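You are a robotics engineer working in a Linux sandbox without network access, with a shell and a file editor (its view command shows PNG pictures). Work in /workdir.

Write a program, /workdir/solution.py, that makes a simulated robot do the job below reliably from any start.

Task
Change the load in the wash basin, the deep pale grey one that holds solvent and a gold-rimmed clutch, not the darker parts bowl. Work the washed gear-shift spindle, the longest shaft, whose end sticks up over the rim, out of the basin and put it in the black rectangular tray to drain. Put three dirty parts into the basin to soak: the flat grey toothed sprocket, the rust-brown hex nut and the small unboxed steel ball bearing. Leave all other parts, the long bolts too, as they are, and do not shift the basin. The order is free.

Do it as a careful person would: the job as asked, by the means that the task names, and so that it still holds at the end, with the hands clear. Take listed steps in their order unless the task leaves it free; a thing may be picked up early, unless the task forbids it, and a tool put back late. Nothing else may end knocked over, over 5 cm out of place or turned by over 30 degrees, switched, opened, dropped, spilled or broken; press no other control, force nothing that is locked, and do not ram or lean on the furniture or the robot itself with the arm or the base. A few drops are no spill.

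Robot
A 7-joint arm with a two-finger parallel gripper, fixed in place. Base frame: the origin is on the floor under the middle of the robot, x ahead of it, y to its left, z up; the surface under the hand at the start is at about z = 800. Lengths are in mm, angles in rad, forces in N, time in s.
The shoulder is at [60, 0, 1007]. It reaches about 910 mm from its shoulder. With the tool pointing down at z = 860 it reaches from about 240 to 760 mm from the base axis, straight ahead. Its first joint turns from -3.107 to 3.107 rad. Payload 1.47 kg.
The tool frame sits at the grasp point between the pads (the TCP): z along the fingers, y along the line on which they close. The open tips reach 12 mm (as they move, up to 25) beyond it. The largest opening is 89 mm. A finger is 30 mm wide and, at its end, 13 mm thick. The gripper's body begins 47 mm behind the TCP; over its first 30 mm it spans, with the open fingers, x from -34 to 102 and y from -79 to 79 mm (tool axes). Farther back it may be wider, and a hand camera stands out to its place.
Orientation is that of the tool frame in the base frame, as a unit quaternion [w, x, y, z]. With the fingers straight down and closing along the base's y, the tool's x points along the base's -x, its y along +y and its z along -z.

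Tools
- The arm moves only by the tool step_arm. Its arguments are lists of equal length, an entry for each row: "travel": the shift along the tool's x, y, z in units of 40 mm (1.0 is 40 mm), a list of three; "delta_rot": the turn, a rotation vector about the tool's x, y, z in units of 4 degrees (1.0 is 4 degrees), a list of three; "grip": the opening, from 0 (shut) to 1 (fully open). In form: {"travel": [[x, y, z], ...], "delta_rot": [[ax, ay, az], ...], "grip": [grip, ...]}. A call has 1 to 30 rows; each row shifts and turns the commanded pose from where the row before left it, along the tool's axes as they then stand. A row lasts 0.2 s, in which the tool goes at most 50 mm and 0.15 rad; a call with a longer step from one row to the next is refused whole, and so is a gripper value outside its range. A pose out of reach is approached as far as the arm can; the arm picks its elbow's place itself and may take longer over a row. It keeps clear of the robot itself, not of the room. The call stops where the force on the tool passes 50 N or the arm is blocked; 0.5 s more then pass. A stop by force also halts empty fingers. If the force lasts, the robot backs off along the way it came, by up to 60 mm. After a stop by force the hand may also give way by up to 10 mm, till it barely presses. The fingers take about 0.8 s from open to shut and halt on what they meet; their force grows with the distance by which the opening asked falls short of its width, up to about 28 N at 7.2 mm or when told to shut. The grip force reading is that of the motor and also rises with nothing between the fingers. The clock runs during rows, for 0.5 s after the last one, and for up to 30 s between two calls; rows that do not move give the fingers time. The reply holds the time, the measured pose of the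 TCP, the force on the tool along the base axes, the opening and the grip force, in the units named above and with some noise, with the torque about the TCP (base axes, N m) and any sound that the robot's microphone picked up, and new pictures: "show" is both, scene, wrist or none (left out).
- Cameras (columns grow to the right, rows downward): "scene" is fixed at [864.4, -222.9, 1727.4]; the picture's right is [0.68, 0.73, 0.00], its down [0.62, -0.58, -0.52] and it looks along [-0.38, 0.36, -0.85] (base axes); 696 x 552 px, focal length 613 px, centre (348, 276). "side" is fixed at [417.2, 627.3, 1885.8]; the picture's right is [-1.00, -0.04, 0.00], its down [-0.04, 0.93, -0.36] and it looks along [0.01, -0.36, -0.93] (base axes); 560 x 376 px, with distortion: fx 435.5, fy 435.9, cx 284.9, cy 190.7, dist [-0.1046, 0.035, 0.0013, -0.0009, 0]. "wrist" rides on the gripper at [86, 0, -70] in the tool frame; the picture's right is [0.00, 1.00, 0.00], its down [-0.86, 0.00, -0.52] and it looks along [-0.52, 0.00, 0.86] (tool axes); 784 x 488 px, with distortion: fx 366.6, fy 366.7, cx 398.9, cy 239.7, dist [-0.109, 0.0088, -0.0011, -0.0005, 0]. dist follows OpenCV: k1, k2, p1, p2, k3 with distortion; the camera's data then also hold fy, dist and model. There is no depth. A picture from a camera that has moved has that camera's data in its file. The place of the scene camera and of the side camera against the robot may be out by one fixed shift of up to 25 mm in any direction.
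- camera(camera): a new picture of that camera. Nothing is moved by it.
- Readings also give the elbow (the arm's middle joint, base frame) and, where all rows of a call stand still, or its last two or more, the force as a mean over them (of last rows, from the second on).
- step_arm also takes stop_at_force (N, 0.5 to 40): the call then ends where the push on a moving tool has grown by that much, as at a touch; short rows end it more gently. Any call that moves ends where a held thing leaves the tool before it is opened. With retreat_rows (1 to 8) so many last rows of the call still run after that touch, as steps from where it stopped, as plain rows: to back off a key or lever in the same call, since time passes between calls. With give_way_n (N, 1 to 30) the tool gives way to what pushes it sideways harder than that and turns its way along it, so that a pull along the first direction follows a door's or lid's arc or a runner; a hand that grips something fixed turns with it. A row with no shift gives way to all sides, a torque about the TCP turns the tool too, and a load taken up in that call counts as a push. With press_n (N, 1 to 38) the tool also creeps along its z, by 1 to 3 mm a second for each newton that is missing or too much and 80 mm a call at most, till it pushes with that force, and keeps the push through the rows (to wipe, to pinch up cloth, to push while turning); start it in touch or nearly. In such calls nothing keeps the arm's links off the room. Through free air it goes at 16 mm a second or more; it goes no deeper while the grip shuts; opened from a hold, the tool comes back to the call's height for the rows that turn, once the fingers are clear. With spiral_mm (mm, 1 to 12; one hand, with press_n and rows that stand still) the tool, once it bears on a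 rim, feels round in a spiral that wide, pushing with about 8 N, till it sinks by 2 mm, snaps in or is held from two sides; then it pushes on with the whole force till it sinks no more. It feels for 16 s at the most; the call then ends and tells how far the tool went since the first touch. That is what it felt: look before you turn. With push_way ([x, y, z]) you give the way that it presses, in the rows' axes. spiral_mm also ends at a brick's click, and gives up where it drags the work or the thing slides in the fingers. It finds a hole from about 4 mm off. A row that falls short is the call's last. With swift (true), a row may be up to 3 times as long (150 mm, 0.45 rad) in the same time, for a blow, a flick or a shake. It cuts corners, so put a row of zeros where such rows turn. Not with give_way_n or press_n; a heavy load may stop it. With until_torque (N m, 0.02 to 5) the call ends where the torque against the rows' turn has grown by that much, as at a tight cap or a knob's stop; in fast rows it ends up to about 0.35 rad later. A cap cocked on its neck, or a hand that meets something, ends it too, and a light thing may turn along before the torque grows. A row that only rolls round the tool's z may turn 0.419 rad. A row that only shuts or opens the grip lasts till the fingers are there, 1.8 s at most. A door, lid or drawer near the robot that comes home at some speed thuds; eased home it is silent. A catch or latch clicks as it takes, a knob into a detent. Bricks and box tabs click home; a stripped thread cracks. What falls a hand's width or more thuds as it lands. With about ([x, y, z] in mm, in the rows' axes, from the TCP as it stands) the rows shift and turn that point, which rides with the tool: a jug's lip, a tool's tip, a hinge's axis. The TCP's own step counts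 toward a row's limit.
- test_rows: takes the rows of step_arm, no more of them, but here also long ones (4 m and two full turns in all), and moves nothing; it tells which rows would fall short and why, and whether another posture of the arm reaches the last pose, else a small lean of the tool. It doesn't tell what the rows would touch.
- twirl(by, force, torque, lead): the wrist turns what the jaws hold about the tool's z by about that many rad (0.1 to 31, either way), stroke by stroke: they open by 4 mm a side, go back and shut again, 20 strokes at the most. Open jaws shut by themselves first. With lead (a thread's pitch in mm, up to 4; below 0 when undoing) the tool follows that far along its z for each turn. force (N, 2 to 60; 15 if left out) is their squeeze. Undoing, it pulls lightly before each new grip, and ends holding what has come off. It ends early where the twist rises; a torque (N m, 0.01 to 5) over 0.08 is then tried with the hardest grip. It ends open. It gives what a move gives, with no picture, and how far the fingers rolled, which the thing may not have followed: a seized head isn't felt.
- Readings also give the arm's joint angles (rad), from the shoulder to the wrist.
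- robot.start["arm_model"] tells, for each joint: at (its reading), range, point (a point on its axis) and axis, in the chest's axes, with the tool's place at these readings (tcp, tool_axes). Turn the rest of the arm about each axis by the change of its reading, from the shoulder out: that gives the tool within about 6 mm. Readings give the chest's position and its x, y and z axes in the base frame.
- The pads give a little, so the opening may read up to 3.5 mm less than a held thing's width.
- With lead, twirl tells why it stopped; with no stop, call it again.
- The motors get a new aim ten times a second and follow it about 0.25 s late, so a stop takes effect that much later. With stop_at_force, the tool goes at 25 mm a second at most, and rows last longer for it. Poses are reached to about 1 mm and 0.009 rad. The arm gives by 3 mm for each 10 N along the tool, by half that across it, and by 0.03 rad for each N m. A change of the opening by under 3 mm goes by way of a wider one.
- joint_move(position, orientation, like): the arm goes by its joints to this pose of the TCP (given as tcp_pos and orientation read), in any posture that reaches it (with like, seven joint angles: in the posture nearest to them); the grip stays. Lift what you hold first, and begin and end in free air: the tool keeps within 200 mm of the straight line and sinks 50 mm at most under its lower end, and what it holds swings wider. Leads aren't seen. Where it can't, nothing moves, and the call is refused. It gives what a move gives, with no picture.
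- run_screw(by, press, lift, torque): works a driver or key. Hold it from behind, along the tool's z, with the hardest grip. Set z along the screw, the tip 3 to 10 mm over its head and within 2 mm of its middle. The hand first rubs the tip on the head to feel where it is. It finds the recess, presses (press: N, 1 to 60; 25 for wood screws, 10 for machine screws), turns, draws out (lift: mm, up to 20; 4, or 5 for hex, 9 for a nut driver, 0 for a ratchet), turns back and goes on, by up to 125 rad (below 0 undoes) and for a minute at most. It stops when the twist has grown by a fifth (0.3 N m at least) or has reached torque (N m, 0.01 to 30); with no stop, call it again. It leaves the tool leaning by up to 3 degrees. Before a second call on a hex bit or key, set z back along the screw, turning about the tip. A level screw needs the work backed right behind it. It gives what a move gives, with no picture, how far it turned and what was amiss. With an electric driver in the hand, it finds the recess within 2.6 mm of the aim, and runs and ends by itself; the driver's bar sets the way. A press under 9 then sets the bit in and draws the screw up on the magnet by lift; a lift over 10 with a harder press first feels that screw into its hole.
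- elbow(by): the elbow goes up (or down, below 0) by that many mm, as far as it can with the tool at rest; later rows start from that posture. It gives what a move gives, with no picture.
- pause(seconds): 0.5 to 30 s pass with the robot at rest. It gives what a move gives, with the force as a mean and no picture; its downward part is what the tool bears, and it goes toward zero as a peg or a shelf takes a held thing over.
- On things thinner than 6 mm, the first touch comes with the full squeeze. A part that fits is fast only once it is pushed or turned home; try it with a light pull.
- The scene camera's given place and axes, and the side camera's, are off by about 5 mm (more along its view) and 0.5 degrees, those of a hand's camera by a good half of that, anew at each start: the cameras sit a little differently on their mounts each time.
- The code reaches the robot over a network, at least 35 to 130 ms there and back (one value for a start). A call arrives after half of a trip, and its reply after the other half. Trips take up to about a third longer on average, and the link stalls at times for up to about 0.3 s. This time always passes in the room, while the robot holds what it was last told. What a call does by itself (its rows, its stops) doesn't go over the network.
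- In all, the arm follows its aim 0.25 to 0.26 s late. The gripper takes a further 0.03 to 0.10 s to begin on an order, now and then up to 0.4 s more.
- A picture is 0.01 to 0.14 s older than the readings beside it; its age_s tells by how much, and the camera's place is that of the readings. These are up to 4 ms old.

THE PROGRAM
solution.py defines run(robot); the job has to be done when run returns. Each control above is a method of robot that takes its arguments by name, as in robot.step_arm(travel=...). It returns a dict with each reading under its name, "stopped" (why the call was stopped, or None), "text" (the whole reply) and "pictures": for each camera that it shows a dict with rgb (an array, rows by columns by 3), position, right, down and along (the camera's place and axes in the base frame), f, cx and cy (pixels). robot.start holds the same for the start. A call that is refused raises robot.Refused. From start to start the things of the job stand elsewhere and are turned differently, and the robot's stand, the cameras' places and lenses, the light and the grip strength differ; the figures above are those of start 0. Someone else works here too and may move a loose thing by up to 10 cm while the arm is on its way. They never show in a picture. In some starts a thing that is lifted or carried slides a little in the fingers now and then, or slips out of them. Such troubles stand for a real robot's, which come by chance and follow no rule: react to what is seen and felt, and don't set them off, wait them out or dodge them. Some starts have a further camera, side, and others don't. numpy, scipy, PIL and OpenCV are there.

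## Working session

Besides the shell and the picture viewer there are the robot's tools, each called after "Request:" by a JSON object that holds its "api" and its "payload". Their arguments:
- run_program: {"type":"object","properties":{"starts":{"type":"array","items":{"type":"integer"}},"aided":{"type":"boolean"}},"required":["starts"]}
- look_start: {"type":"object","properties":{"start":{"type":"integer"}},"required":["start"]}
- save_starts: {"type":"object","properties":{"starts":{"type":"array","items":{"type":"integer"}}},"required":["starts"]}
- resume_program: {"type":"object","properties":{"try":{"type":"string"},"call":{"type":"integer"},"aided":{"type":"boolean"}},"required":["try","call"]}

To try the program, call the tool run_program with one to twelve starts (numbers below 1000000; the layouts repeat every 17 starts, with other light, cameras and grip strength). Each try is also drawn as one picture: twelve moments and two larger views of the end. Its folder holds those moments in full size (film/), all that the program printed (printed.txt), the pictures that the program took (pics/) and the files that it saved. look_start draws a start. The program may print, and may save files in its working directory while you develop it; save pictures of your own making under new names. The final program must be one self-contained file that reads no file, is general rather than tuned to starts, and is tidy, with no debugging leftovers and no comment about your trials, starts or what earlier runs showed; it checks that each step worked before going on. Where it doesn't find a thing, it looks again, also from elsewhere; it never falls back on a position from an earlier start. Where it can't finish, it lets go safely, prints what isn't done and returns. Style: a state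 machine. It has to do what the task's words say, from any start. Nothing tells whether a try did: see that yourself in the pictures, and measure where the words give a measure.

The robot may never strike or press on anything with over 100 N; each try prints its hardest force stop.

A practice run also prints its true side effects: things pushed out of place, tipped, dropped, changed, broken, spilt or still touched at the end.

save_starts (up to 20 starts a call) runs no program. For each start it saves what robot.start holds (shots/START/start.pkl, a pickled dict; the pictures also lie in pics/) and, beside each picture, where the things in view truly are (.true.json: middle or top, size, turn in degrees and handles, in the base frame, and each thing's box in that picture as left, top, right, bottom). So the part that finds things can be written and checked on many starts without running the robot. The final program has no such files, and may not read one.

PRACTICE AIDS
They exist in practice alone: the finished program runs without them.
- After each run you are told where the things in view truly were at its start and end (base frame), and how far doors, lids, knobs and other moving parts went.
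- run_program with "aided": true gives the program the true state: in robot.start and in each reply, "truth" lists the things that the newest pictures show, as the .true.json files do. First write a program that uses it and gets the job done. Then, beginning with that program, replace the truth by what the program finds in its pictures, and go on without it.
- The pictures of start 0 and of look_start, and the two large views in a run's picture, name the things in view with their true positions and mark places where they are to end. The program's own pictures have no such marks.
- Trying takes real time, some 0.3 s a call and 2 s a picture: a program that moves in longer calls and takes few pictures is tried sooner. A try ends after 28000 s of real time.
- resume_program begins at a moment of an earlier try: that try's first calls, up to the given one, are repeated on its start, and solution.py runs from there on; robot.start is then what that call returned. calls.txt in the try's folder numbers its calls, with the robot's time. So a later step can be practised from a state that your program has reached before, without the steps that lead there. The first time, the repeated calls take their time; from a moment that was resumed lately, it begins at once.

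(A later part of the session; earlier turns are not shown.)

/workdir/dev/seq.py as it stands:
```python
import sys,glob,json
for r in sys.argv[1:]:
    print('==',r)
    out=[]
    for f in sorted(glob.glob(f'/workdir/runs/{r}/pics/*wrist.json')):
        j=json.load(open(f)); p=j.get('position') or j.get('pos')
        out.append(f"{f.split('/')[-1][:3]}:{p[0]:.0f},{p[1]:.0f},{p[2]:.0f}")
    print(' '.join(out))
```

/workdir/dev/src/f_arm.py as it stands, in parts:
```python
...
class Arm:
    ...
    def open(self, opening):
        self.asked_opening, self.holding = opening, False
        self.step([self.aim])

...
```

View /workdir/dev/a.png

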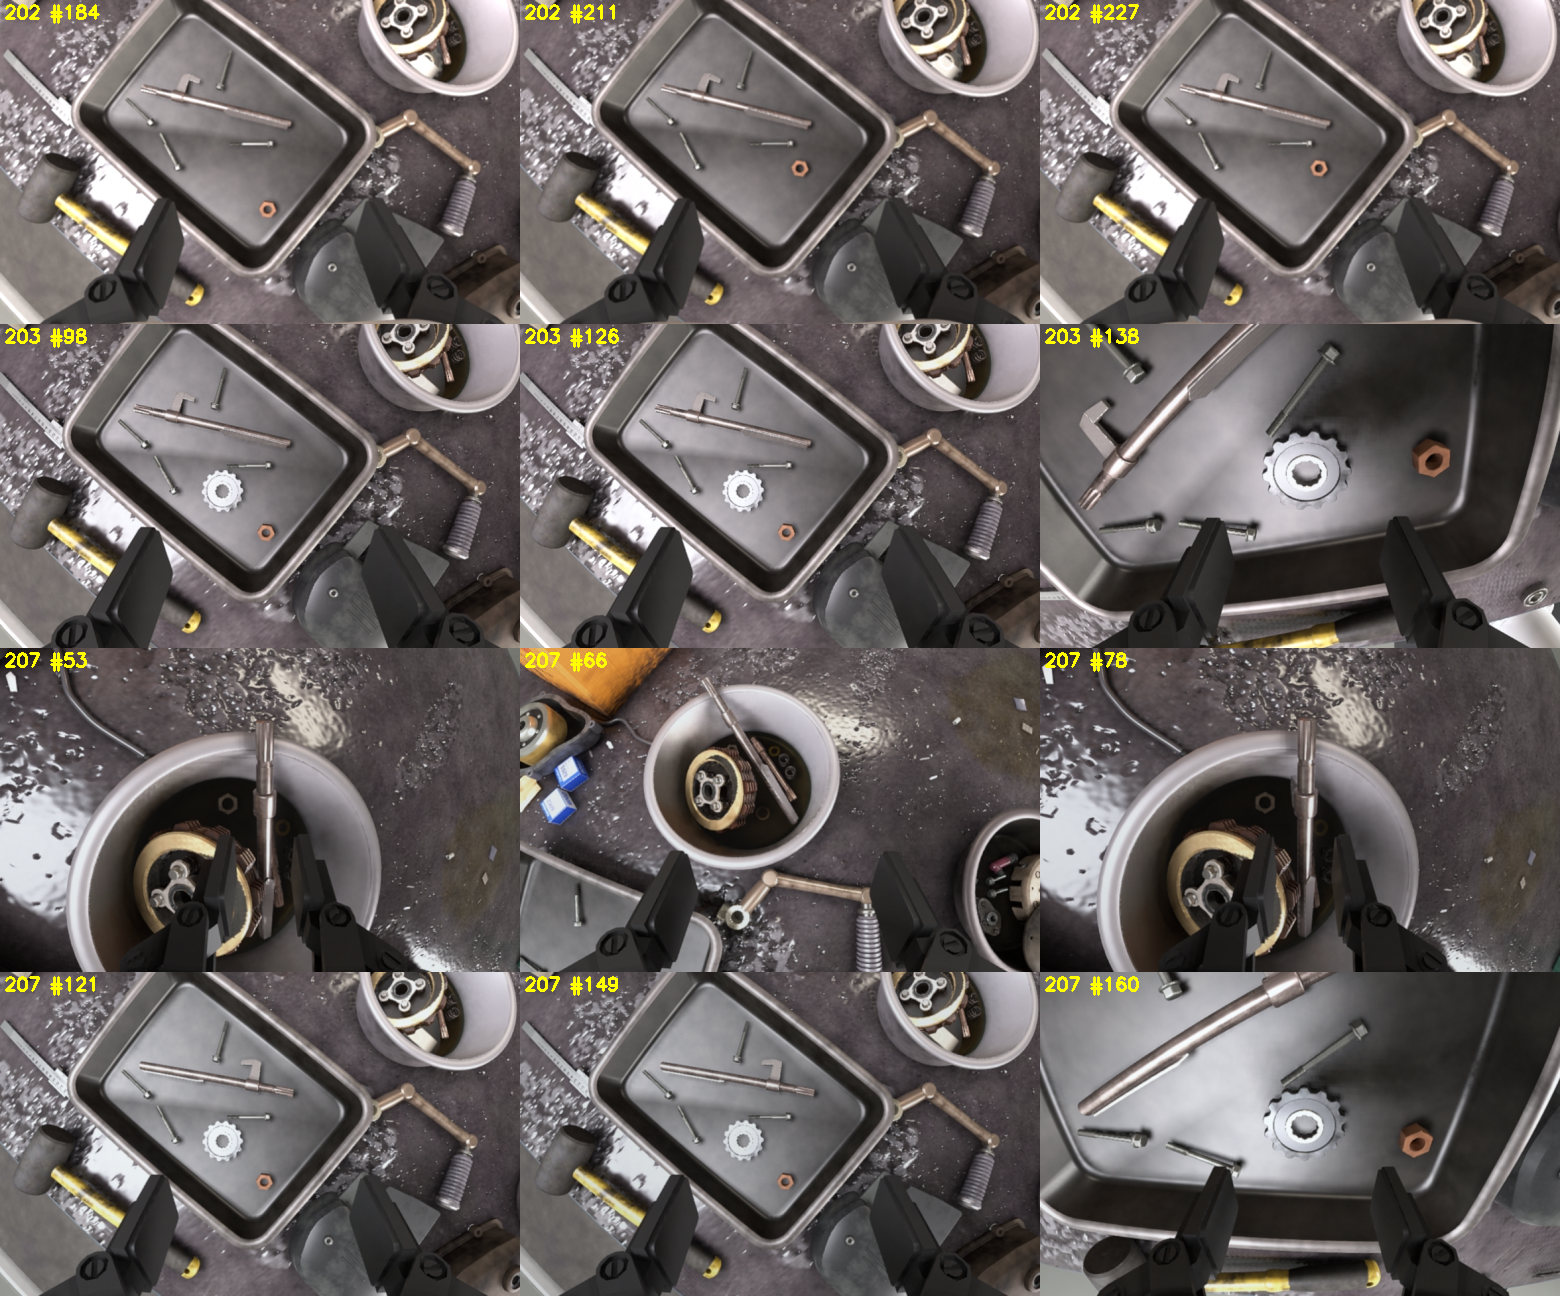

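Request:
{"api": "run_program", "payload": {"starts": [212,213,214,215,216,229,230,231,232,233]}}

```text
start 212: the program ran to its end; ended at 427 s after 192 calls; force stops 0; side effects: none; picture: runs/031_start212/film.png
truly, at the start (base frame, mm): gear-shift spindle middle [842.0, 255.0, 847.0], turned 50.0 degrees; drain tray middle [492.0, 400.0, 833.0], turned 180.0 degrees; front sprocket middle [451.0, 354.0, 812.0], turned -178.0 degrees; wash basin middle [804.0, 256.0, 846.0], turned 90.0 degrees; rusty nut middle [444.0, 270.0, 814.0], turned -178.0 degrees; worn ball bearing middle [316.0, 59.0, 804.0], turned 58.0 degrees; worn ball bearing inner race middle [316.0, 59.0, 804.0], turned to 0.0 degrees (shut 0.0, open 360.0); sprocket cover middle [468.0, 101.0, 825.0], turned 90.0 degrees; flat screwdriver middle [225.0, -100.0, 815.0], turned 92.0 degrees; clutch cover middle [510.0, -152.0, 842.0], turned 90.0 degrees
truly, at the end (base frame, mm): gear-shift spindle middle [528.0, 431.0, 817.0], turned 114.0 degrees; drain tray middle [493.0, 401.0, 833.0], turned 180.0 degrees; front sprocket middle [772.0, 211.0, 809.0], turned -86.0 degrees; wash basin middle [804.0, 256.0, 846.0], turned 90.0 degrees; rusty nut middle [731.0, 245.0, 810.0], turned 89.0 degrees; worn ball bearing middle [854.0, 278.0, 808.0], turned 44.0 degrees; sprocket cover middle [468.0, 101.0, 825.0], turned 90.0 degrees; clutch cover middle [510.0, -152.0, 842.0], turned 90.0 degrees; flat screwdriver middle [225.0, -100.0, 815.0], turned 92.0 degrees; kick-start lever middle [646.0, 101.0, 815.0], turned 90.0 degrees; oil-filter rotor cover middle [695.0, -207.0, 875.0], turned 93.0 degrees; kick-start lever boss middle [634.0, 214.0, 811.0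], turned to 0.0 degrees (shut 0.0, open -95.0)
truly, parts that move: worn ball bearing inner race turns from 0 (shut) to 360 (open) degrees: 0 at the start, 0 to 0 on the way, 0 at the end; kick-start lever boss turns from 0 (shut) to -95 (open) degrees: -0 at the start, -0 to -0 on the way, 0 at the end; degreaser bottle trigger turns from 0 (shut) to 20 (open) degrees: -0 at the start, -0 to -0 on the way, -0 at the end; caliper slider slides from 0 (shut) to 150 (open) mm: -0 at the start, -0 to -0 on the way, -0 at the end; bearing box lid turns from 0 (shut) to 150 (open) degrees: -0 at the start, -0 to -0 on the way, -0 at the end; bearing box lid turns from 0 (shut) to 150 (open) degrees: -0 at the start, -0 to -0 on the way, -0 at the end; bearing box lid turns from 0 (shut) to 150 (open) degrees: -0 at the start, -0 to -0 on the way, -0 at the end

start 213: the program ran to its end; ended at 484 s after 212 calls; force stops 0; side effects: none; picture: runs/031_start213/film.png
truly, at the start (base frame, mm): gear-shift spindle middle [842.0, 255.0, 847.0], turned 50.0 degrees; drain tray middle [492.0, 400.0, 833.0], turned 180.0 degrees; front sprocket middle [451.0, 354.0, 812.0], turned -178.0 degrees; wash basin middle [804.0, 256.0, 846.0], turned 90.0 degrees; rusty nut middle [444.0, 270.0, 814.0], turned -178.0 degrees; worn ball bearing middle [222.0, 79.0, 804.0], turned 70.0 degrees; clutch cover middle [510.0, -152.0, 842.0], turned 90.0 degrees; sprocket cover middle [468.0, 101.0, 825.0], turned 90.0 degrees; flat screwdriver middle [225.0, -100.0, 815.0], turned 92.0 degrees; worn ball bearing inner race middle [222.0, 79.0, 804.0], turned to 0.0 degrees (shut 0.0, open 360.0); oil-filter rotor cover middle [695.0, -207.0, 875.0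], turned 93.0 degrees; kick-start lever middle [646.0, 101.0, 815.0], turned 90.0 degrees
truly, at the end (base frame, mm): gear-shift spindle middle [496.0, 407.0, 817.0], turned 117.0 degrees; drain tray middle [493.0, 401.0, 833.0], turned 180.0 degrees; front sprocket middle [781.0, 217.0, 809.0], turned -107.0 degrees; wash basin middle [804.0, 256.0, 846.0], turned 90.0 degrees; rusty nut middle [857.0, 276.0, 810.0], turned 86.0 degrees; worn ball bearing middle [736.0, 234.0, 808.0], turned 70.0 degrees; sprocket cover middle [468.0, 101.0, 825.0], turned 90.0 degrees; clutch cover middle [510.0, -152.0, 842.0], turned 90.0 degrees; flat screwdriver middle [225.0, -100.0, 815.0], turned 92.0 degrees; kick-start lever middle [646.0, 101.0, 815.0], turned 90.0 degrees; oil-filter rotor cover middle [695.0, -207.0, 875.0], turned 93.0 degrees; kick-start lever boss middle [634.0, 214.0, 811.0], turned to -0.0 degrees (shut 0.0, open -95.0)
truly, parts that move: worn ball bearing inner race turns from 0 (shut) to 360 (open) degrees: 0 at the start, 0 to 0 on the way, 0 at the end; kick-start lever boss turns from 0 (shut) to -95 (open) degrees: -0 at the start, -0 to -0 on the way, -0 at the end; degreaser bottle trigger turns from 0 (shut) to 20 (open) degrees: -0 at the start, -0 to -0 on the way, -0 at the end; caliper slider slides from 0 (shut) to 150 (open) mm: -0 at the start, -0 to -0 on the way, -0 at the end; bearing box lid turns from 0 (shut) to 150 (open) degrees: -0 at the start, -0 to -0 on the way, -0 at the end; bearing box lid turns from 0 (shut) to 150 (open) degrees: -0 at the start, -0 to -0 on the way, -0 at the end; bearing box lid turns from 0 (shut) to 150 (open) degrees: -0 at the start, -0 to -0 on the way, -0 at the end

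start 214: the program ran to its end; ended at 441 s after 192 calls; force stops 0; side effects: none; picture: runs/031_start214/film.png
truly, at the start (base frame, mm): gear-shift spindle middle [842.0, 205.0, 847.0], turned 50.0 degrees; drain tray middle [492.0, 350.0, 833.0], turned 180.0 degrees; front sprocket middle [451.0, 304.0, 812.0], turned -178.0 degrees; wash basin middle [804.0, 206.0, 846.0], turned 90.0 degrees; rusty nut middle [444.0, 220.0, 814.0], turned -178.0 degrees; worn ball bearing middle [292.0, 154.0, 804.0], turned -40.0 degrees; rubber mallet middle [260.0, 370.0, 829.0], turned 94.0 degrees; caliper slider middle [361.0, 571.0, 803.0], slid to -0.0 (shut 0.0, open 150.0); long flange bolt middle [433.0, 461.0, 812.0], turned -92.0 degrees; long flange bolt middle [417.0, 384.0, 811.0], turned -110.0 degrees; vernier caliper middle [370.0, 649.0, 803.0], turned 90.0 degrees; tester contact finger middle [431.0, 810.0, 973.0], turned to 110.0 degrees (shut 0.0, open 110.0); long flange bolt middle [502.0, 296.0, 816.0], turned -51.0 degrees; long flange bolt middle [562.0, 397.0, 820.0], turned -156.0 degrees; worn ball bearing inner race middle [292.0, 154.0, 804.0], turned to 0.0 degrees (shut 0.0, open 360.0)
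truly, at the end (base frame, mm): gear-shift spindle middle [525.0, 378.0, 817.0], turned 115.0 degrees; drain tray middle [493.0, 351.0, 833.0], turned 180.0 degrees; front sprocket middle [770.0, 167.0, 809.0], turned -92.0 degrees; wash basin middle [804.0, 206.0, 846.0], turned 90.0 degrees; rusty nut middle [795.0, 130.0, 810.0], turned 148.0 degrees; worn ball bearing middle [815.0, 173.0, 808.0], turned -151.0 degrees; sprocket cover middle [468.0, 51.0, 825.0], turned 90.0 degrees; clutch cover middle [510.0, -202.0, 842.0], turned 90.0 degrees; flat screwdriver middle [225.0, -150.0, 815.0], turned 92.0 degrees; kick-start lever middle [647.0, 51.0, 815.0], turned 90.0 degrees; kick-start lever boss middle [634.0, 164.0, 811.0], turned to 0.0 degrees (shut 0.0, open -95.0); long flange bolt middle [502.0, 297.0, 818.0], turned -51.0 degrees
truly, parts that move: caliper slider slides from 0 (shut) to 150 (open) mm: -0 at the start, -0 to -0 on the way, -0 at the end; tester contact finger turns from 0 (shut) to 110 (open) degrees: 110 at the start, 110 to 110 on the way, 110 at the end; worn ball bearing inner race turns from 0 (shut) to 360 (open) degrees: 0 at the start, 0 to 0 on the way, 0 at the end; kick-start lever boss turns from 0 (shut) to -95 (open) degrees: -0 at the start, -0 to -0 on the way, 0 at the end; degreaser bottle trigger turns from 0 (shut) to 20 (open) degrees: -0 at the start, -0 to -0 on the way, -0 at the end; bearing box lid turns from 0 (shut) to 150 (open) degrees: -0 at the start, -0 to -0 on the way, -0 at the end; bearing box lid turns from 0 (shut) to 150 (open) degrees: -0 at the start, -0 to -0 on the way, -0 at the end; bearing box lid turns from 0 (shut) to 150 (open) degrees: -0 at the start, -0 to -0 on the way, -0 at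 the end

start 215: the program ran to its end; ended at 440 s after 194 calls; force stops 0; side effects: none; picture: runs/031_start215/film.png
truly, at the start (base frame, mm): gear-shift spindle middle [892.0, 205.0, 847.0], turned 50.0 degrees; drain tray middle [542.0, 350.0, 833.0], turned 180.0 degrees; front sprocket middle [501.0, 304.0, 812.0], turned -178.0 degrees; wash basin middle [854.0, 206.0, 846.0], turned 90.0 degrees; rusty nut middle [494.0, 220.0, 814.0], turned -178.0 degrees; worn ball bearing middle [355.0, 5.0, 804.0], turned 167.0 degrees; rubber mallet middle [310.0, 370.0, 829.0], turned 94.0 degrees; long flange bolt middle [467.0, 384.0, 811.0], turned -110.0 degrees; long flange bolt middle [483.0, 462.0, 812.0], turned -92.0 degrees; long flange bolt middle [552.0, 296.0, 816.0], turned -51.0 degrees; caliper slider middle [411.0, 571.0, 803.0], slid to -0.0 (shut 0.0, open 150.0); long flange bolt middle [612.0, 397.0, 820.0], turned -156.0 degrees
truly, at the end (base frame, mm): gear-shift spindle middle [573.0, 379.0, 817.0], turned 115.0 degrees; drain tray middle [543.0, 351.0, 833.0], turned 180.0 degrees; front sprocket middle [822.0, 156.0, 809.0], turned -109.0 degrees; wash basin middle [854.0, 206.0, 846.0], turned 90.0 degrees; rusty nut middle [854.0, 260.0, 815.0], turned 153.0 degrees; worn ball bearing middle [785.0, 184.0, 808.0], turned -172.0 degrees; sprocket cover middle [518.0, 51.0, 825.0], turned 90.0 degrees; clutch cover middle [560.0, -202.0, 842.0], turned 90.0 degrees; flat screwdriver middle [275.0, -150.0, 815.0], turned 92.0 degrees; kick-start lever middle [697.0, 51.0, 815.0], turned 90.0 degrees
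truly, parts that move: caliper slider slides from 0 (shut) to 150 (open) mm: -0 at the start, -0 to -0 on the way, -0 at the end; worn ball bearing inner race turns from 0 (shut) to 360 (open) degrees: 0 at the start, 0 to 0 on the way, 0 at the end; kick-start lever boss turns from 0 (shut) to -95 (open) degrees: -0 at the start, -0 to -0 on the way, -0 at the end; degreaser bottle trigger turns from 0 (shut) to 20 (open) degrees: -0 at the start, -0 to -0 on the way, -0 at the end; bearing box lid turns from 0 (shut) to 150 (open) degrees: -0 at the start, -0 to -0 on the way, -0 at the end; bearing box lid turns from 0 (shut) to 150 (open) degrees: -0 at the start, -0 to -0 on the way, -0 at the end; bearing box lid turns from 0 (shut) to 150 (open) degrees: -0 at the start, -0 to -0 on the way, -0 at the end

start 216: the program ran to its end; ended at 515 s after 215 calls; force stops 0; side effects: none; picture: runs/031_start216/film.png
truly, at the start (base frame, mm): gear-shift spindle middle [842.0, 205.0, 847.0], turned 50.0 degrees; drain tray middle [513.0, 516.0, 829.0], turned 177.0 degrees; front sprocket middle [469.0, 472.0, 811.0], turned 180.0 degrees; wash basin middle [804.0, 206.0, 846.0], turned 90.0 degrees; rusty nut middle [458.0, 388.0, 814.0], turned 180.0 degrees; worn ball bearing middle [285.0, -45.0, 804.0], turned -144.0 degrees; sprocket cover middle [468.0, 51.0, 825.0], turned 90.0 degrees; worn ball bearing inner race middle [285.0, -45.0, 804.0], turned to 0.0 degrees (shut 0.0, open 360.0); clutch cover middle [510.0, -202.0, 842.0], turned 90.0 degrees; flat screwdriver middle [225.0, -150.0, 815.0], turned 92.0 degrees; kick-start lever middle [646.0, 51.0, 815.0], turned 90.0 degrees
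truly, at the end (base frame, mm): gear-shift spindle middle [541.0, 539.0, 813.0], turned 115.0 degrees; drain tray middle [513.0, 516.0, 829.0], turned 177.0 degrees; front sprocket middle [769.0, 167.0, 808.0], turned -90.0 degrees; wash basin middle [804.0, 206.0, 846.0], turned 90.0 degrees; rusty nut middle [791.0, 129.0, 810.0], turned 160.0 degrees; worn ball bearing middle [855.0, 228.0, 813.0], turned -117.0 degrees; sprocket cover middle [468.0, 51.0, 825.0], turned 90.0 degrees; clutch cover middle [510.0, -202.0, 842.0], turned 90.0 degrees; flat screwdriver middle [225.0, -150.0, 815.0], turned 92.0 degrees; kick-start lever middle [646.0, 51.0, 815.0], turned 90.0 degrees; kick-start lever boss middle [633.0, 164.0, 811.0], turned to -0.0 degrees (shut 0.0, open -95.0)
truly, parts that move: worn ball bearing inner race turns from 0 (shut) to 360 (open) degrees: 0 at the start, 0 to 0 on the way, 0 at the end; kick-start lever boss turns from 0 (shut) to -95 (open) degrees: -0 at the start, -0 to -0 on the way, -0 at the end; degreaser bottle trigger turns from 0 (shut) to 20 (open) degrees: -0 at the start, -0 to -0 on the way, -0 at the end; caliper slider slides from 0 (shut) to 150 (open) mm: 0.1 at the start, 0 to 0.1 on the way, 0 at the end; tester contact finger turns from 0 (shut) to 110 (open) degrees: 110 at the start, 110 to 110 on the way, 110 at the end; bearing box lid turns from 0 (shut) to 150 (open) degrees: -0 at the start, -0 to -0 on the way, -0 at the end; bearing box lid turns from 0 (shut) to 150 (open) degrees: -0 at the start, -0 to -0 on the way, -0 at the end; bearing box lid turns from 0 (shut) to 150 (open) degrees: -0 at the start, -0 to -0 on the way, -0 at the end

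start 229: the program ran to its end; ended at 487 s after 217 calls; force stops 0; side effects: none; picture: runs/031_start229/film.png
truly, at the start (base frame, mm): gear-shift spindle middle [842.0, 255.0, 847.0], turned 50.0 degrees; drain tray middle [492.0, 400.0, 833.0], turned 180.0 degrees; front sprocket middle [451.0, 354.0, 812.0], turned -178.0 degrees; wash basin middle [804.0, 256.0, 846.0], turned 90.0 degrees; rusty nut middle [444.0, 270.0, 814.0], turned -178.0 degrees; worn ball bearing middle [316.0, 59.0, 804.0], turned 58.0 degrees; sprocket cover middle [468.0, 101.0, 825.0], turned 90.0 degrees; worn ball bearing inner race middle [316.0, 59.0, 804.0], turned to 0.0 degrees (shut 0.0, open 360.0); clutch cover middle [510.0, -152.0, 842.0], turned 90.0 degrees; flat screwdriver middle [225.0, -100.0, 815.0], turned 92.0 degrees; long flange bolt middle [502.0, 346.0, 816.0], turned -51.0 degrees; kick-start lever boss middle [634.0, 214.0, 811.0], turned to -0.0 degrees (shut 0.0, open -95.0)
truly, at the end (base frame, mm): gear-shift spindle middle [522.0, 430.0, 817.0], turned 113.0 degrees; drain tray middle [493.0, 401.0, 833.0], turned 180.0 degrees; front sprocket middle [782.0, 216.0, 809.0], turned -103.0 degrees; wash basin middle [804.0, 256.0, 846.0], turned 90.0 degrees; rusty nut middle [864.0, 279.0, 810.0], turned 99.0 degrees; worn ball bearing middle [736.0, 233.0, 808.0], turned 54.0 degrees; sprocket cover middle [468.0, 101.0, 825.0], turned 90.0 degrees; clutch cover middle [510.0, -152.0, 842.0], turned 90.0 degrees; flat screwdriver middle [225.0, -100.0, 815.0], turned 92.0 degrees; kick-start lever middle [646.0, 101.0, 815.0], turned 90.0 degrees; oil-filter rotor cover middle [695.0, -207.0, 875.0], turned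 93.0 degrees; kick-start lever boss middle [634.0, 214.0, 811.0], turned to 0.0 degrees (shut 0.0, open -95.0)
truly, parts that move: worn ball bearing inner race turns from 0 (shut) to 360 (open) degrees: 0 at the start, -1 to 0 on the way, -1 at the end; kick-start lever boss turns from 0 (shut) to -95 (open) degrees: -0 at the start, -0 to -0 on the way, 0 at the end; degreaser bottle trigger turns from 0 (shut) to 20 (open) degrees: -0 at the start, -0 to -0 on the way, -0 at the end; caliper slider slides from 0 (shut) to 150 (open) mm: -0 at the start, -0 to -0 on the way, -0 at the end; bearing box lid turns from 0 (shut) to 150 (open) degrees: -0 at the start, -0 to -0 on the way, -0 at the end; bearing box lid turns from 0 (shut) to 150 (open) degrees: -0 at the start, -0 to -0 on the way, -0 at the end; bearing box lid turns from 0 (shut) to 150 (open) degrees: -0 at the start, -0 to -0 on the way, -0 at the end

start 230: the program ran to its end; ended at 494 s after 217 calls; force stops 0; side effects: none; picture: runs/031_start230/film.png
truly, at the start (base frame, mm): gear-shift spindle middle [842.0, 255.0, 847.0], turned 50.0 degrees; drain tray middle [492.0, 400.0, 833.0], turned 180.0 degrees; front sprocket middle [451.0, 353.0, 812.0], turned -178.0 degrees; wash basin middle [804.0, 255.0, 846.0], turned 90.0 degrees; rusty nut middle [445.0, 269.0, 814.0], turned -178.0 degrees; worn ball bearing middle [222.0, 79.0, 804.0], turned 70.0 degrees; sprocket cover middle [468.0, 100.0, 825.0], turned 90.0 degrees; long flange bolt middle [502.0, 346.0, 816.0], turned -51.0 degrees; kick-start lever boss middle [634.0, 214.0, 811.0], turned to -0.0 degrees (shut 0.0, open -95.0); worn ball bearing inner race middle [222.0, 79.0, 804.0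], turned to 0.0 degrees (shut 0.0, open 360.0); long flange bolt middle [417.0, 434.0, 811.0], turned -110.0 degrees; kick-start lever middle [647.0, 101.0, 815.0], turned 90.0 degrees
truly, at the end (base frame, mm): gear-shift spindle middle [526.0, 432.0, 817.0], turned 113.0 degrees; drain tray middle [493.0, 400.0, 833.0], turned 180.0 degrees; front sprocket middle [764.0, 223.0, 809.0], turned -91.0 degrees; wash basin middle [805.0, 255.0, 846.0], turned 90.0 degrees; rusty nut middle [800.0, 191.0, 810.0], turned 172.0 degrees; worn ball bearing middle [814.0, 220.0, 808.0], turned 171.0 degrees; sprocket cover middle [468.0, 100.0, 825.0], turned 90.0 degrees; clutch cover middle [510.0, -152.0, 842.0], turned 90.0 degrees; flat screwdriver middle [225.0, -100.0, 815.0], turned 92.0 degrees; kick-start lever middle [647.0, 101.0, 815.0], turned 90.0 degrees; oil-filter rotor cover middle [695.0, -207.0, 875.0], turned 93.0 degrees; kick-start lever boss middle [634.0, 214.0, 811.0], turned to -0.0 degrees (shut 0.0, open -95.0)
truly, parts that move: kick-start lever boss turns from 0 (shut) to -95 (open) degrees: -0 at the start, -0 to -0 on the way, -0 at the end; worn ball bearing inner race turns from 0 (shut) to 360 (open) degrees: 0 at the start, 0 to 0.7 on the way, 0.7 at the end; degreaser bottle trigger turns from 0 (shut) to 20 (open) degrees: -0 at the start, -0 to -0 on the way, -0 at the end; caliper slider slides from 0 (shut) to 150 (open) mm: -0 at the start, -0 to -0 on the way, -0 at the end; bearing box lid turns from 0 (shut) to 150 (open) degrees: -0 at the start, -0 to -0 on the way, -0 at the end; bearing box lid turns from 0 (shut) to 150 (open) degrees: -0 at the start, -0 to -0 on the way, -0 at the end; bearing box lid turns from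 0 (shut) to 150 (open) degrees: -0 at the start, -0 to -0 on the way, -0 at the end

start 231: the program ran to its end; ended at 427 s after 192 calls; force stops 0; side effects: none; picture: runs/031_start231/film.png
truly, at the start (base frame, mm): gear-shift spindle middle [842.0, 205.0, 847.0], turned 50.0 degrees; drain tray middle [492.0, 350.0, 833.0], turned 180.0 degrees; front sprocket middle [451.0, 304.0, 812.0], turned -178.0 degrees; wash basin middle [804.0, 206.0, 846.0], turned 90.0 degrees; rusty nut middle [444.0, 220.0, 814.0], turned -178.0 degrees; worn ball bearing middle [292.0, 154.0, 804.0], turned -40.0 degrees; sprocket cover middle [468.0, 51.0, 825.0], turned 90.0 degrees; worn ball bearing inner race middle [292.0, 154.0, 804.0], turned to 0.0 degrees (shut 0.0, open 360.0); clutch cover middle [510.0, -202.0, 842.0], turned 90.0 degrees; flat screwdriver middle [225.0, -150.0, 815.0], turned 92.0 degrees; kick-start lever middle [647.0, 51.0, 815.0], turned 90.0 degrees; kick-start lever boss middle [634.0, 164.0, 811.0], turned to -0.0 degrees (shut 0.0, open -95.0); long flange bolt middle [502.0, 296.0, 816.0], turned -51.0 degrees
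truly, at the end (base frame, mm): gear-shift spindle middle [525.0, 377.0, 817.0], turned 115.0 degrees; drain tray middle [493.0, 351.0, 833.0], turned 180.0 degrees; front sprocket middle [780.0, 167.0, 809.0], turned -104.0 degrees; wash basin middle [804.0, 206.0, 846.0], turned 90.0 degrees; rusty nut middle [857.0, 229.0, 810.0], turned 59.0 degrees; worn ball bearing middle [736.0, 183.0, 808.0], turned -57.0 degrees; sprocket cover middle [468.0, 51.0, 825.0], turned 90.0 degrees; clutch cover middle [510.0, -202.0, 842.0], turned 90.0 degrees; flat screwdriver middle [225.0, -150.0, 815.0], turned 92.0 degrees; kick-start lever middle [647.0, 51.0, 815.0], turned 90.0 degrees; kick-start lever boss middle [634.0, 164.0, 811.0], turned to 0.0 degrees (shut 0.0, open -95.0); long flange bolt middle [502.0, 297.0, 818.0], turned -51.0 degrees
truly, parts that move: worn ball bearing inner race turns from 0 (shut) to 360 (open) degrees: 0 at the start, 0 to 0 on the way, 0 at the end; kick-start lever boss turns from 0 (shut) to -95 (open) degrees: -0 at the start, -0 to -0 on the way, 0 at the end; degreaser bottle trigger turns from 0 (shut) to 20 (open) degrees: -0 at the start, -0 to -0 on the way, -0 at the end; caliper slider slides from 0 (shut) to 150 (open) mm: -0 at the start, -0 to -0 on the way, -0 at the end; bearing box lid turns from 0 (shut) to 150 (open) degrees: -0 at the start, -0 to -0 on the way, -0 at the end; bearing box lid turns from 0 (shut) to 150 (open) degrees: -0 at the start, -0 to -0 on the way, -0 at the end; bearing box lid turns from 0 (shut) to 150 (open) degrees: -0 at the start, -0 to -0 on the way, -0 at the end

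start 232: the program ran to its end; ended at 1250 s after 568 calls; force stops 0; side effects: none; picture: runs/031_start232/film.png
truly, at the start (base frame, mm): gear-shift spindle middle [892.0, 205.0, 847.0], turned 50.0 degrees; drain tray middle [542.0, 350.0, 833.0], turned 180.0 degrees; front sprocket middle [501.0, 304.0, 812.0], turned -178.0 degrees; wash basin middle [854.0, 206.0, 846.0], turned 90.0 degrees; rusty nut middle [494.0, 220.0, 814.0], turned -178.0 degrees; worn ball bearing middle [355.0, 5.0, 804.0], turned 167.0 degrees; clutch cover middle [560.0, -202.0, 842.0], turned 90.0 degrees; worn ball bearing inner race middle [355.0, 5.0, 804.0], turned to 0.0 degrees (shut 0.0, open 360.0); sprocket cover middle [518.0, 51.0, 825.0], turned 90.0 degrees; flat screwdriver middle [275.0, -150.0, 815.0], turned 92.0 degrees; kick-start lever middle [697.0, 51.0, 815.0], turned 90.0 degrees; oil-filter rotor cover middle [745.0, -257.0, 875.0], turned 93.0 degrees
truly, at the end (base frame, mm): gear-shift spindle middle [572.0, 379.0, 817.0], turned 118.0 degrees; drain tray middle [543.0, 351.0, 833.0], turned 180.0 degrees; front sprocket middle [827.0, 161.0, 809.0], turned -139.0 degrees; wash basin middle [854.0, 206.0, 846.0], turned 90.0 degrees; rusty nut middle [862.0, 268.0, 815.0], turned 138.0 degrees; worn ball bearing middle [785.0, 186.0, 808.0], turned -174.0 degrees; sprocket cover middle [518.0, 51.0, 825.0], turned 90.0 degrees; clutch cover middle [560.0, -202.0, 842.0], turned 90.0 degrees; flat screwdriver middle [275.0, -150.0, 815.0], turned 92.0 degrees; kick-start lever middle [697.0, 51.0, 815.0], turned 90.0 degrees
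truly, parts that move: worn ball bearing inner race turns from 0 (shut) to 360 (open) degrees: 0 at the start, 0 to 0 on the way, 0 at the end; kick-start lever boss turns from 0 (shut) to -95 (open) degrees: -0 at the start, -0 to -0 on the way, -0 at the end; degreaser bottle trigger turns from 0 (shut) to 20 (open) degrees: -0 at the start, -0 to -0 on the way, -0 at the end; caliper slider slides from 0 (shut) to 150 (open) mm: -0 at the start, -0 to -0 on the way, -0 at the end; bearing box lid turns from 0 (shut) to 150 (open) degrees: -0 at the start, -0 to -0 on the way, -0 at the end; bearing box lid turns from 0 (shut) to 150 (open) degrees: -0 at the start, -0 to -0 on the way, -0 at the end; bearing box lid turns from 0 (shut) to 150 (open) degrees: -0 at the start, -0 to -0 on the way, -0 at the end; tester contact finger turns from 0 (shut) to 110 (open) degrees: 110 at the start, 110 to 110 on the way, 110 at the end
Not done: the hex nut was not seen to end in the basin.

start 233: the program ran to its end; ended at 435 s after 192 calls; force stops 0; side effects: none; picture: runs/031_start233/film.png
truly, at the start (base frame, mm): gear-shift spindle middle [842.0, 205.0, 847.0], turned 50.0 degrees; drain tray middle [513.0, 516.0, 829.0], turned 177.0 degrees; front sprocket middle [469.0, 472.0, 811.0], turned 180.0 degrees; wash basin middle [804.0, 206.0, 846.0], turned 90.0 degrees; rusty nut middle [458.0, 388.0, 814.0], turned 180.0 degrees; worn ball bearing middle [285.0, -45.0, 804.0], turned -144.0 degrees; sprocket cover middle [468.0, 51.0, 825.0], turned 90.0 degrees; clutch cover middle [510.0, -202.0, 842.0], turned 90.0 degrees; worn ball bearing inner race middle [285.0, -45.0, 804.0], turned to 0.0 degrees (shut 0.0,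 open 360.0)
truly, at the end (base frame, mm): gear-shift spindle middle [545.0, 550.0, 813.0], turned -67.0 degrees; drain tray middle [513.0, 516.0, 829.0], turned 177.0 degrees; front sprocket middle [774.0, 159.0, 809.0], turned -112.0 degrees; wash basin middle [804.0, 206.0, 846.0], turned 90.0 degrees; rusty nut middle [727.0, 195.0, 810.0], turned 125.0 degrees; worn ball bearing middle [854.0, 228.0, 808.0], turned -128.0 degrees; sprocket cover middle [468.0, 51.0, 825.0], turned 90.0 degrees; clutch cover middle [510.0, -202.0, 842.0], turned 90.0 degrees; flat screwdriver middle [225.0, -150.0, 815.0], turned 92.0 degrees; kick-start lever middle [646.0, 51.0, 815.0], turned 90.0 degrees; kick-start lever boss middle [633.0, 164.0, 811.0], turned to -0.0 degrees (shut 0.0, open -95.0)
truly, parts that move: worn ball bearing inner race turns from 0 (shut) to 360 (open) degrees: 0 at the start, 0 to 0 on the way, 0 at the end; kick-start lever boss turns from 0 (shut) to -95 (open) degrees: -0 at the start, -0 to -0 on the way, -0 at the end; bearing box lid turns from 0 (shut) to 150 (open) degrees: -0 at the start, -0 to -0 on the way, -0 at the end; degreaser bottle trigger turns from 0 (shut) to 20 (open) degrees: -0 at the start, -0 to -0 on the way, -0 at the end; caliper slider slides from 0 (shut) to 150 (open) mm: 0.1 at the start, 0.1 to 0.1 on the way, 0.1 at the end; tester contact finger turns from 0 (shut) to 110 (open) degrees: 110 at the start, 110 to 110 on the way, 110 at the end; bearing box lid turns from 0 (shut) to 150 (open) degrees: -0 at the start, -0 to -0 on the way, -0 at the end; bearing box lid turns from 0 (shut) to 150 (open) degrees: -0 at the start, -0 to -0 on the way, -0 at the end
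```

```bash
cd /workdir; cat > dev/dur.py <<'E'
import sys
for r in sys.argv[1:]:
    L=[l.split() for l in open(f'/workdir/runs/{r}/calls.txt')]
    t=[0]+[float(l[1]) for l in L]; n=[l[3] for l in L]
    print('==',r); k=0
    while k<len(n):
        j=k
        while j<len(n) and n[j]=='step_arm': j+=1
        if j-k>=5: print(f' calls {k+1}-{j}:',' '.join(f'{t[i+1]-t[i]:.1f}' for i in range(k,j)))
        k=j+1
E
python3 dev/dur.py 030_start204 030_start202 030_start203 030_start207
```

```text
== 030_start204
 calls 42-46: 4.4 1.2 0.8 6.5 5.8
 calls 49-53: 6.4 2.0 1.2 1.9 3.6
 calls 90-96: 3.3 1.9 0.8 1.2 0.9 1.8 4.3
 calls 130-136: 3.3 2.0 0.9 1.2 0.9 2.2 6.1
 calls 170-176: 3.3 2.5 0.9 1.4 0.8 1.9 3.4
== 030_start202
 calls 42-46: 4.4 1.2 0.8 6.2 5.8
 calls 49-53: 5.9 1.7 1.0 2.0 3.6
 calls 90-96: 3.4 1.5 0.8 1.2 0.8 1.9 4.2
 calls 130-136: 3.3 2.1 0.8 1.2 0.8 2.2 4.3
 calls 170-176: 3.3 2.4 0.9 1.2 1.2 1.7 2.6
 calls 210-216: 3.3 2.1 0.8 1.0 0.7 2.0 4.4
== 030_start203
 calls 44-48: 4.4 1.2 0.7 6.3 5.4
 calls 51-55: 6.1 1.5 1.1 1.7 3.6
 calls 92-98: 3.3 1.8 0.8 1.1 0.8 2.6 2.5
 calls 117-123: 3.3 1.8 0.8 1.2 0.8 1.8 4.3
 calls 157-163: 3.4 2.0 0.8 1.0 0.8 2.2 6.0
 calls 197-203: 3.3 2.6 0.8 1.0 0.8 1.8 6.6
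== 030_start207
 calls 44-48: 4.3 1.1 0.8 3.6 2.6
 calls 64-68: 4.2 1.2 0.7 6.0 5.0
 calls 71-75: 6.3 2.1 1.0 1.7 4.4
 calls 112-118: 3.3 1.6 0.7 1.2 0.7 2.5 2.6
 calls 137-143: 3.3 1.7 0.8 1.1 0.8 1.8 4.1
 calls 177-183: 3.2 2.0 0.8 1.2 0.9 2.1 5.0
 calls 217-223: 3.2 2.5 0.8 1.1 0.8 1.8 4.8
```

```bash
cd /workdir; python3 dev/seq.py 031_start232 031_start215; python3 dev/dur.py 031_start232 031_start215 031_start213 031_start216 031_start229 031_start230; cat runs/031_start2*/printed.txt
```

```text
== 031_start232
000:327,-79,1185 005:368,-257,1229 009:461,-1,1229 013:367,256,1229 016:666,321,1279 020:745,-0,1279 024:666,-322,1279 028:455,372,1164 031:593,386,1164 035:537,258,1165 039:789,276,1100 042:797,179,1108 046:866,114,1100 051:836,268,1040 061:464,434,1085 072:455,372,1164 075:594,386,1164 079:537,258,1163 083:789,277,1099 086:799,180,1109 089:868,115,1099 093:455,372,1164 096:593,386,1164 099:537,259,1164 103:531,387,1042 106:588,305,1042 111:576,303,970 121:455,372,1164 124:594,386,1164 127:537,259,1164 131:494,389,1043 134:580,338,1043 139:576,300,970 149:455,372,1164 152:593,386,1164 155:538,259,1164 158:563,362,1042 162:580,263,1042 167:572,329,969 178:455,372,1164 181:594,386,1164 184:537,259,1164 187:533,382,1043 190:588,299,1042 195:576,285,969 205:455,372,1164 208:593,386,1164 212:538,259,1164 215:495,386,1042 218:581,335,1042 223:577,298,969 232:840,195,1043 239:789,276,1099 242:798,180,1109 245:867,115,1099 249:455,372,1164 252:594,386,1164 255:538,259,1164 258:424,56,1038 261:427,-43,1038 266:442,6,963 275:844,198,1022 282:789,276,1099 285:799,179,1109 288:867,115,1098 291:456,372,1164 295:594,386,1164 298:538,259,1163 301:531,290,1055 304:575,201,1055 308:480,312,973 318:909,188,1050 324:790,275,1099 327:800,180,1109 330:867,116,1099 334:798,180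,1109 337:867,115,1099 340:790,275,1099 343:575,201,1054 346:594,385,1164 349:666,321,1278 352:746,-0,1279 356:461,-1,1229 359:368,257,1229 362:666,-322,1280 365:420,-176,1229 368:449,96,1229 371:295,324,1229 374:570,458,1279 378:725,165,1280 381:725,-166,1280 384:458,373,1164 387:596,386,1164 390:540,259,1164 393:789,276,1099 396:798,180,1109 399:866,115,1099 403:409,-551,1041 406:346,-629,1041 410:799,180,1109 413:867,115,1099 416:790,275,1099 419:576,200,1055 422:594,386,1164 426:726,166,1279 429:571,458,1279 432:726,-166,1279 435:449,96,1229 438:296,323,1229 441:296,-324,1229 444:449,-97,1229 447:421,175,1228 451:725,166,1279 454:726,-166,1279 457:570,-458,1279 460:458,329,1164 463:577,400,1164 466:579,261,1164 469:765,242,1099 472:813,159,1109 475:903,129,1099 479:474,-610,1041 482:414,-690,1041 485:435,-629,1041 488:370,-705,1041 491:461,-571,1041 494:402,-652,1041 497:798,180,1109 501:867,115,1099 504:790,276,1098 507:576,201,1055 510:594,386,1164 513:725,165,1279 516:725,-166,1279 519:420,175,1229 522:449,-97,1229 525:570,-459,1279 529:367,-257,1229 532:461,-1,1229 535:368,257,1229 538:666,322,1279 541:747,-1,1279 544:665,-322,1279 547:476,409,1164 550:607,362,1164 553:502,270,1164 556:825,297,1099 559:794,206,1109 562:827,118,1099 566:475,-608,1041 569:414,-688,1041 572:446,-546,1041 575:387,-627,1041 578:435,-624,1041 581:371,-701,1041 585:799,179,1109 588:868,116,1099 591:790,276,1099 595:576,201,1054 598:594,386,1164 601:666,321,1279 604:746,0,1279 607:461,0,1229 610:367,257,1229 613:666,-322,1279
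== 031_start215
000:233,333,1216 005:366,-258,1228 009:459,-0,1229 012:365,256,1229 016:664,321,1279 020:744,-2,1279 023:664,-323,1279 027:453,372,1164 030:592,385,1164 034:536,259,1164 038:787,275,1099 041:796,180,1109 045:865,114,1098 050:834,256,1040 060:462,432,1081 071:454,372,1163 074:592,386,1163 078:536,259,1164 082:788,275,1099 085:797,180,1108 088:865,115,1099 092:454,372,1164 095:591,386,1164 098:535,258,1164 102:528,386,1042 105:585,305,1042 110:570,281,970 120:838,197,1042 127:788,275,1098 130:797,179,1109 133:866,115,1099 137:454,371,1164 140:592,386,1164 143:536,258,1164 146:423,57,1038 150:425,-43,1038 155:439,5,962 165:841,201,1022 171:787,275,1099 174:797,180,1109 177:866,115,1099 182:454,372,1164 185:592,386,1164 188:536,259,1164 191:532,300,1054 194:578,210,1054 199:477,311,973 208:908,186,1048 215:788,276,1099 218:797,180,1109 221:865,115,1098
== 031_start232
 calls 42-46: 4.3 1.3 0.8 6.1 5.4
 calls 49-53: 6.2 1.3 1.1 1.8 1.4
 calls 92-98: 3.4 1.8 0.8 1.1 0.8 2.4 2.7
 calls 117-123: 3.4 1.7 0.9 1.2 0.9 2.6 2.6
 calls 142-149: 3.3 1.9 0.8 1.5 0.8 1.9 1.0 2.7
 calls 168-175: 3.3 1.9 0.8 1.2 0.9 1.8 1.2 2.6
 calls 194-200: 3.4 1.8 0.9 1.0 0.8 2.0 4.4
 calls 234-240: 3.3 2.2 0.8 1.2 0.8 1.9 5.8
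 calls 274-280: 3.3 2.8 0.9 1.2 0.9 1.8 5.1
== 031_start215
 calls 42-46: 4.4 1.2 0.9 5.9 5.4
 calls 49-53: 6.2 2.2 1.3 1.8 1.5
 calls 92-98: 3.4 1.8 0.8 1.1 0.8 1.9 4.4
 calls 132-138: 3.4 2.0 0.9 1.0 0.8 1.9 5.1
 calls 172-178: 3.3 2.7 0.9 1.2 0.9 1.8 5.1
== 031_start213
 calls 42-46: 4.5 1.2 0.7 2.7 2.6
 calls 62-66: 4.3 1.2 0.8 6.5 5.7
 calls 69-73: 6.4 1.2 1.0 1.7 3.4
 calls 110-116: 3.4 1.7 0.8 1.4 0.8 1.8 4.2
 calls 150-156: 3.3 2.2 0.8 1.2 0.7 2.2 5.2
 calls 190-196: 3.3 2.5 0.8 1.2 0.8 1.8 5.0
== 031_start216
 calls 42-46: 4.3 1.2 0.8 6.2 6.6
 calls 89-95: 3.4 1.7 0.8 1.0 0.8 2.0 5.1
 calls 98-102: 4.2 1.0 1.0 2.2 2.8
 calls 130-136: 3.3 2.1 0.8 1.2 1.2 1.6 2.1
 calls 152-159: 3.3 1.9 0.8 1.2 0.8 1.9 7.4 1.6
 calls 193-199: 3.4 1.9 0.8 1.2 0.8 1.8 5.0
== 031_start229
 calls 42-46: 4.4 1.2 0.8 6.4 5.9
 calls 49-53: 6.2 1.9 1.0 1.8 3.6
 calls 90-96: 3.4 1.6 0.8 1.0 0.8 1.8 4.2
 calls 130-136: 3.3 2.1 0.8 1.2 0.8 1.9 5.0
 calls 170-176: 3.4 2.5 0.8 1.0 0.8 2.1 2.6
 calls 195-201: 3.3 2.8 0.8 1.0 0.8 1.8 5.1
== 031_start230
 calls 42-48: 4.3 1.2 0.7 1.9 1.0 5.9 5.7
 calls 51-55: 6.1 2.0 1.0 1.9 3.6
 calls 92-98: 3.3 1.7 0.7 1.2 0.8 1.8 4.1
 calls 101-105: 4.1 1.0 1.0 2.0 2.9
 calls 133-139: 3.3 2.1 0.8 1.2 1.1 1.6 2.0
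 calls 155-161: 3.3 2.0 0.7 1.0 0.8 2.2 4.9
 calls 195-201: 3.4 2.6 0.8 1.1 0.8 1.8 4.1
Not done: the hex nut was not seen to end in the basin.
```

```bash
cd /workdir; grep -n "^def \|^class \|    def " solution.py | sed -n 55,150p | awk -F'(' '{print $1}' | tr '\n' ';'; echo; sed -n '/^def newcomer/,/^def /p;/^def basin_floor/,/^def /p;/    def soaking_path/,/^    def /p' solution.py
```

```text
415:class Clutch:;420:    def gap;425:def find_clutch;427:    def ring;438:    def cost;451:def rounded_rectangle;465:class Tray:;472:    def section;479:    def wall_gap;482:    def on_floor;486:    def holds;490:    def shown_by;494:    def walls;503:    def refit;504:        def outline;513:def tray_candidates;529:class Spindle:;536:    def bones;540:    def point;543:    def gap;546:    def likeness;550:def shaft_marks;555:def shoulder_marks;571:def shaft_scores;582:def spindle_scores;588:def shaft_lines;618:def arm_scores;629:def refit_spindle;637:    def poses;641:    def cost;642:        def misfit;659:def find_spindle;682:def spindle_leads;691:def polar_kernel;697:def band;702:def filtered;706:def rings;710:def sprocket_likeness;722:def bearing_likeness;735:def rust_layer;742:def nut_likeness;751:def toothed;758:def face_rings;763:class Part:;778:    def shape;783:    def summit;796:def sightings;805:def part_leads;817:def changed_spots;829:def locate_part;831:    def crossing;848:def pose_scores;870:def fallen_part;872:    def poses;877:    def cost;891:def bench_clutter;904:def tray_clutter;919:def basin_floor;936:def newcomer;964:def grid;969:def bearing_of;973:class Clutter:;977:    def __init__;983:    def beside;986:    def gap;992:class Grasp:;1004:class Bench:;1007:    def __init__;1011:    def outward;1014:    def in_reach;1017:    def twist;1021:    def strain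;1033:    def way_strain;1037:    def basin_gap;1040:    def gap;1044:    def support;1048:    def chart;1054:    def things_round;1061:    def open_side;1068:    def vantage;1079:    def crossing;1096:    def way_up;1104:            def poses;1107:            def gaps;1110:            def cost;1125:    def spindle_grasp;1132:        def poses;1139:        def room;1150:        def cost;1164:    def tray_berth;1170:        def layout;1181:        def floor_cost;1186:        def cost;1201:    def square_to;1207:    def roomiest;1221:    def part_grasp;
def basin_floor(chart, views, soaking):
    """How fully the basin's floor is taken (0 to 1): bare floor is dark, and thin things show faintly.

    soaking gives the place of each part that has been put there; under the solvent it looks dark too.
    """
    brush = cv2.getStructuringElement(cv2.MORPH_ELLIPSE, (int(13 / chart.step) | 1,) * 2)
    taken = 1.0
    for view in views:
        light = np.log(cv2.GaussianBlur(view.read(view.grey, chart.places), (0, 0), 0.7 / chart.step) + 6)
        faint = light - cv2.morphologyEx(light, cv2.MORPH_OPEN, brush) > 0.22
        bright = (light > np.percentile(light, 12) + 0.8) | (view.read(view.clear, chart.places) < 0.99)
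        taken = np.minimum(taken, cv2.morphologyEx(np.maximum(0.25 * faint, bright), cv2.MORPH_CLOSE, brush))
    for part, place in soaking.items():
        taken[level_distance(chart.places, place) < part.width / 2] = 1.0
    return taken


def newcomer(part, basin, views, earlier):
def newcomer(part, basin, views, earlier):
    """Where a patch of the part's size has changed most in or on the basin, and by how much.

    The views agree on a thing only at its own height, and not at all on the solvent's ripples.
    """
    found = []
    for height in range(12, 110, 8):
        chart = Chart(basin.origin + height * UP, 150, 1.0)
        now, then = (np.log([cv2.GaussianBlur(view.read(view.rgb, chart.places), (0, 0), 1) + 15 for view in seen])
                     for seen in (views, earlier))
        clear = np.array([view.read(view.clear, chart.places) > 0.99 for view in views])
        inside = basin.radius_of(chart.places) < 90 + 0.4 * height
        change = np.median((now - then) * clear[..., None], 0)
        change = np.clip(change - np.median(change[inside], 0), -0.7, 0.7)
        disc = polar_kernel(chart, part.width / 2)[0] < part.width / 2
        strength = np.abs(filtered(change, disc / disc.sum())).max(2)
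        found += chart.peaks(strength * inside * (1 - 0.002 * height), 30, 1)
    return max(found, key=lambda item: item[1])


# ---------------------------------------------------------------- planning

CARRY_LEVEL = BENCH + Basin.HEIGHT + 20
RELEASE_PLAY = 6.0
STAND_OFF = 70.0
BEYOND_REACH = 12.0


def grid(*choices):
    def soaking_path(self, part, load, opening, chart, taken):
        """The poses that lower a held part (load, in the tool frame) as near as can be to bare basin floor."""
        middle = load.mean(0)
        body = np.vstack([hand_shape(opening), load])
        body = body[body[:, 2] > -100]
        landing = self.landing_cost(part, chart, taken)
        around = Chart(self.basin.origin, 135, 1.5)
        reliefs = self.relief(around)
        upright = tool_axes(self.outward(self.basin.origin), 0)

        def poses(rows, relief):
            axes = turned(rows[:, 2:] * [1, 1, 0]) @ turned(rows[:, 4:] * UP) @ upright
            place = self.basin.origin + np.insert(rows[:, :2], 2, 0, axis=1) - axes @ middle
            points = placed(body, place, axes)
            rise = (np.maximum(around.at(relief, points), BENCH + lowest) - points[..., 2]).max(1)
            return place + rise[:, None] * UP, axes

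        def cost_over(relief):
            def cost(rows):
                place, axes = poses(rows, relief)
                spot = place + axes @ middle
                return (chart.at(landing, spot[None], 500.0)[0] + 0.16 * (spot[:, 2] - BENCH) + self.strain(place, axes)
                        + 0.002 * dot(rows[:, 2:4], rows[:, 2:4]) + 0.003 * np.abs(rows[:, 4]))
            return cost

        for lowest in (12, 45, 70, 110):
            fits = []
            for (spot, _), first in itertools.product(chart.peaks(-landing, 25, 4), (0, 2)):
                guess, span = np.r_[(spot - self.basin.origin)[:2], 0, -20, 0], np.array([12, 12, 35, 30, 100])
                row, misfit = explore(cost_over(reliefs[first]), guess - span, guess + span, 4000, 2)
                for relief in reliefs[first + 1:]:
                    row, misfit = minimise(cost_over(relief), row, [3, 3, 3, 3, 5], 10)
                fits.append((misfit, row))
            _, row = min(fits, key=lambda fit: fit[0])
            release = tuple(x[0] for x in poses(row[None], reliefs[-1]))
            path, room = self.way_up(*release, opening, load, 0)
            if room > 2:
                break
        return path[::-1] + [release]


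# ---------------------------------------------------------------- the arm

class Hindered(Exception):
    """A move that should have been free did not reach its end."""


class Slipped(Exception):
    """The held thing has left the fingers."""


class Arm:
    """Moves, grips and looks, in the base frame. A pose is a place and a matrix of axes."""

    def __init__(self, robot):
```

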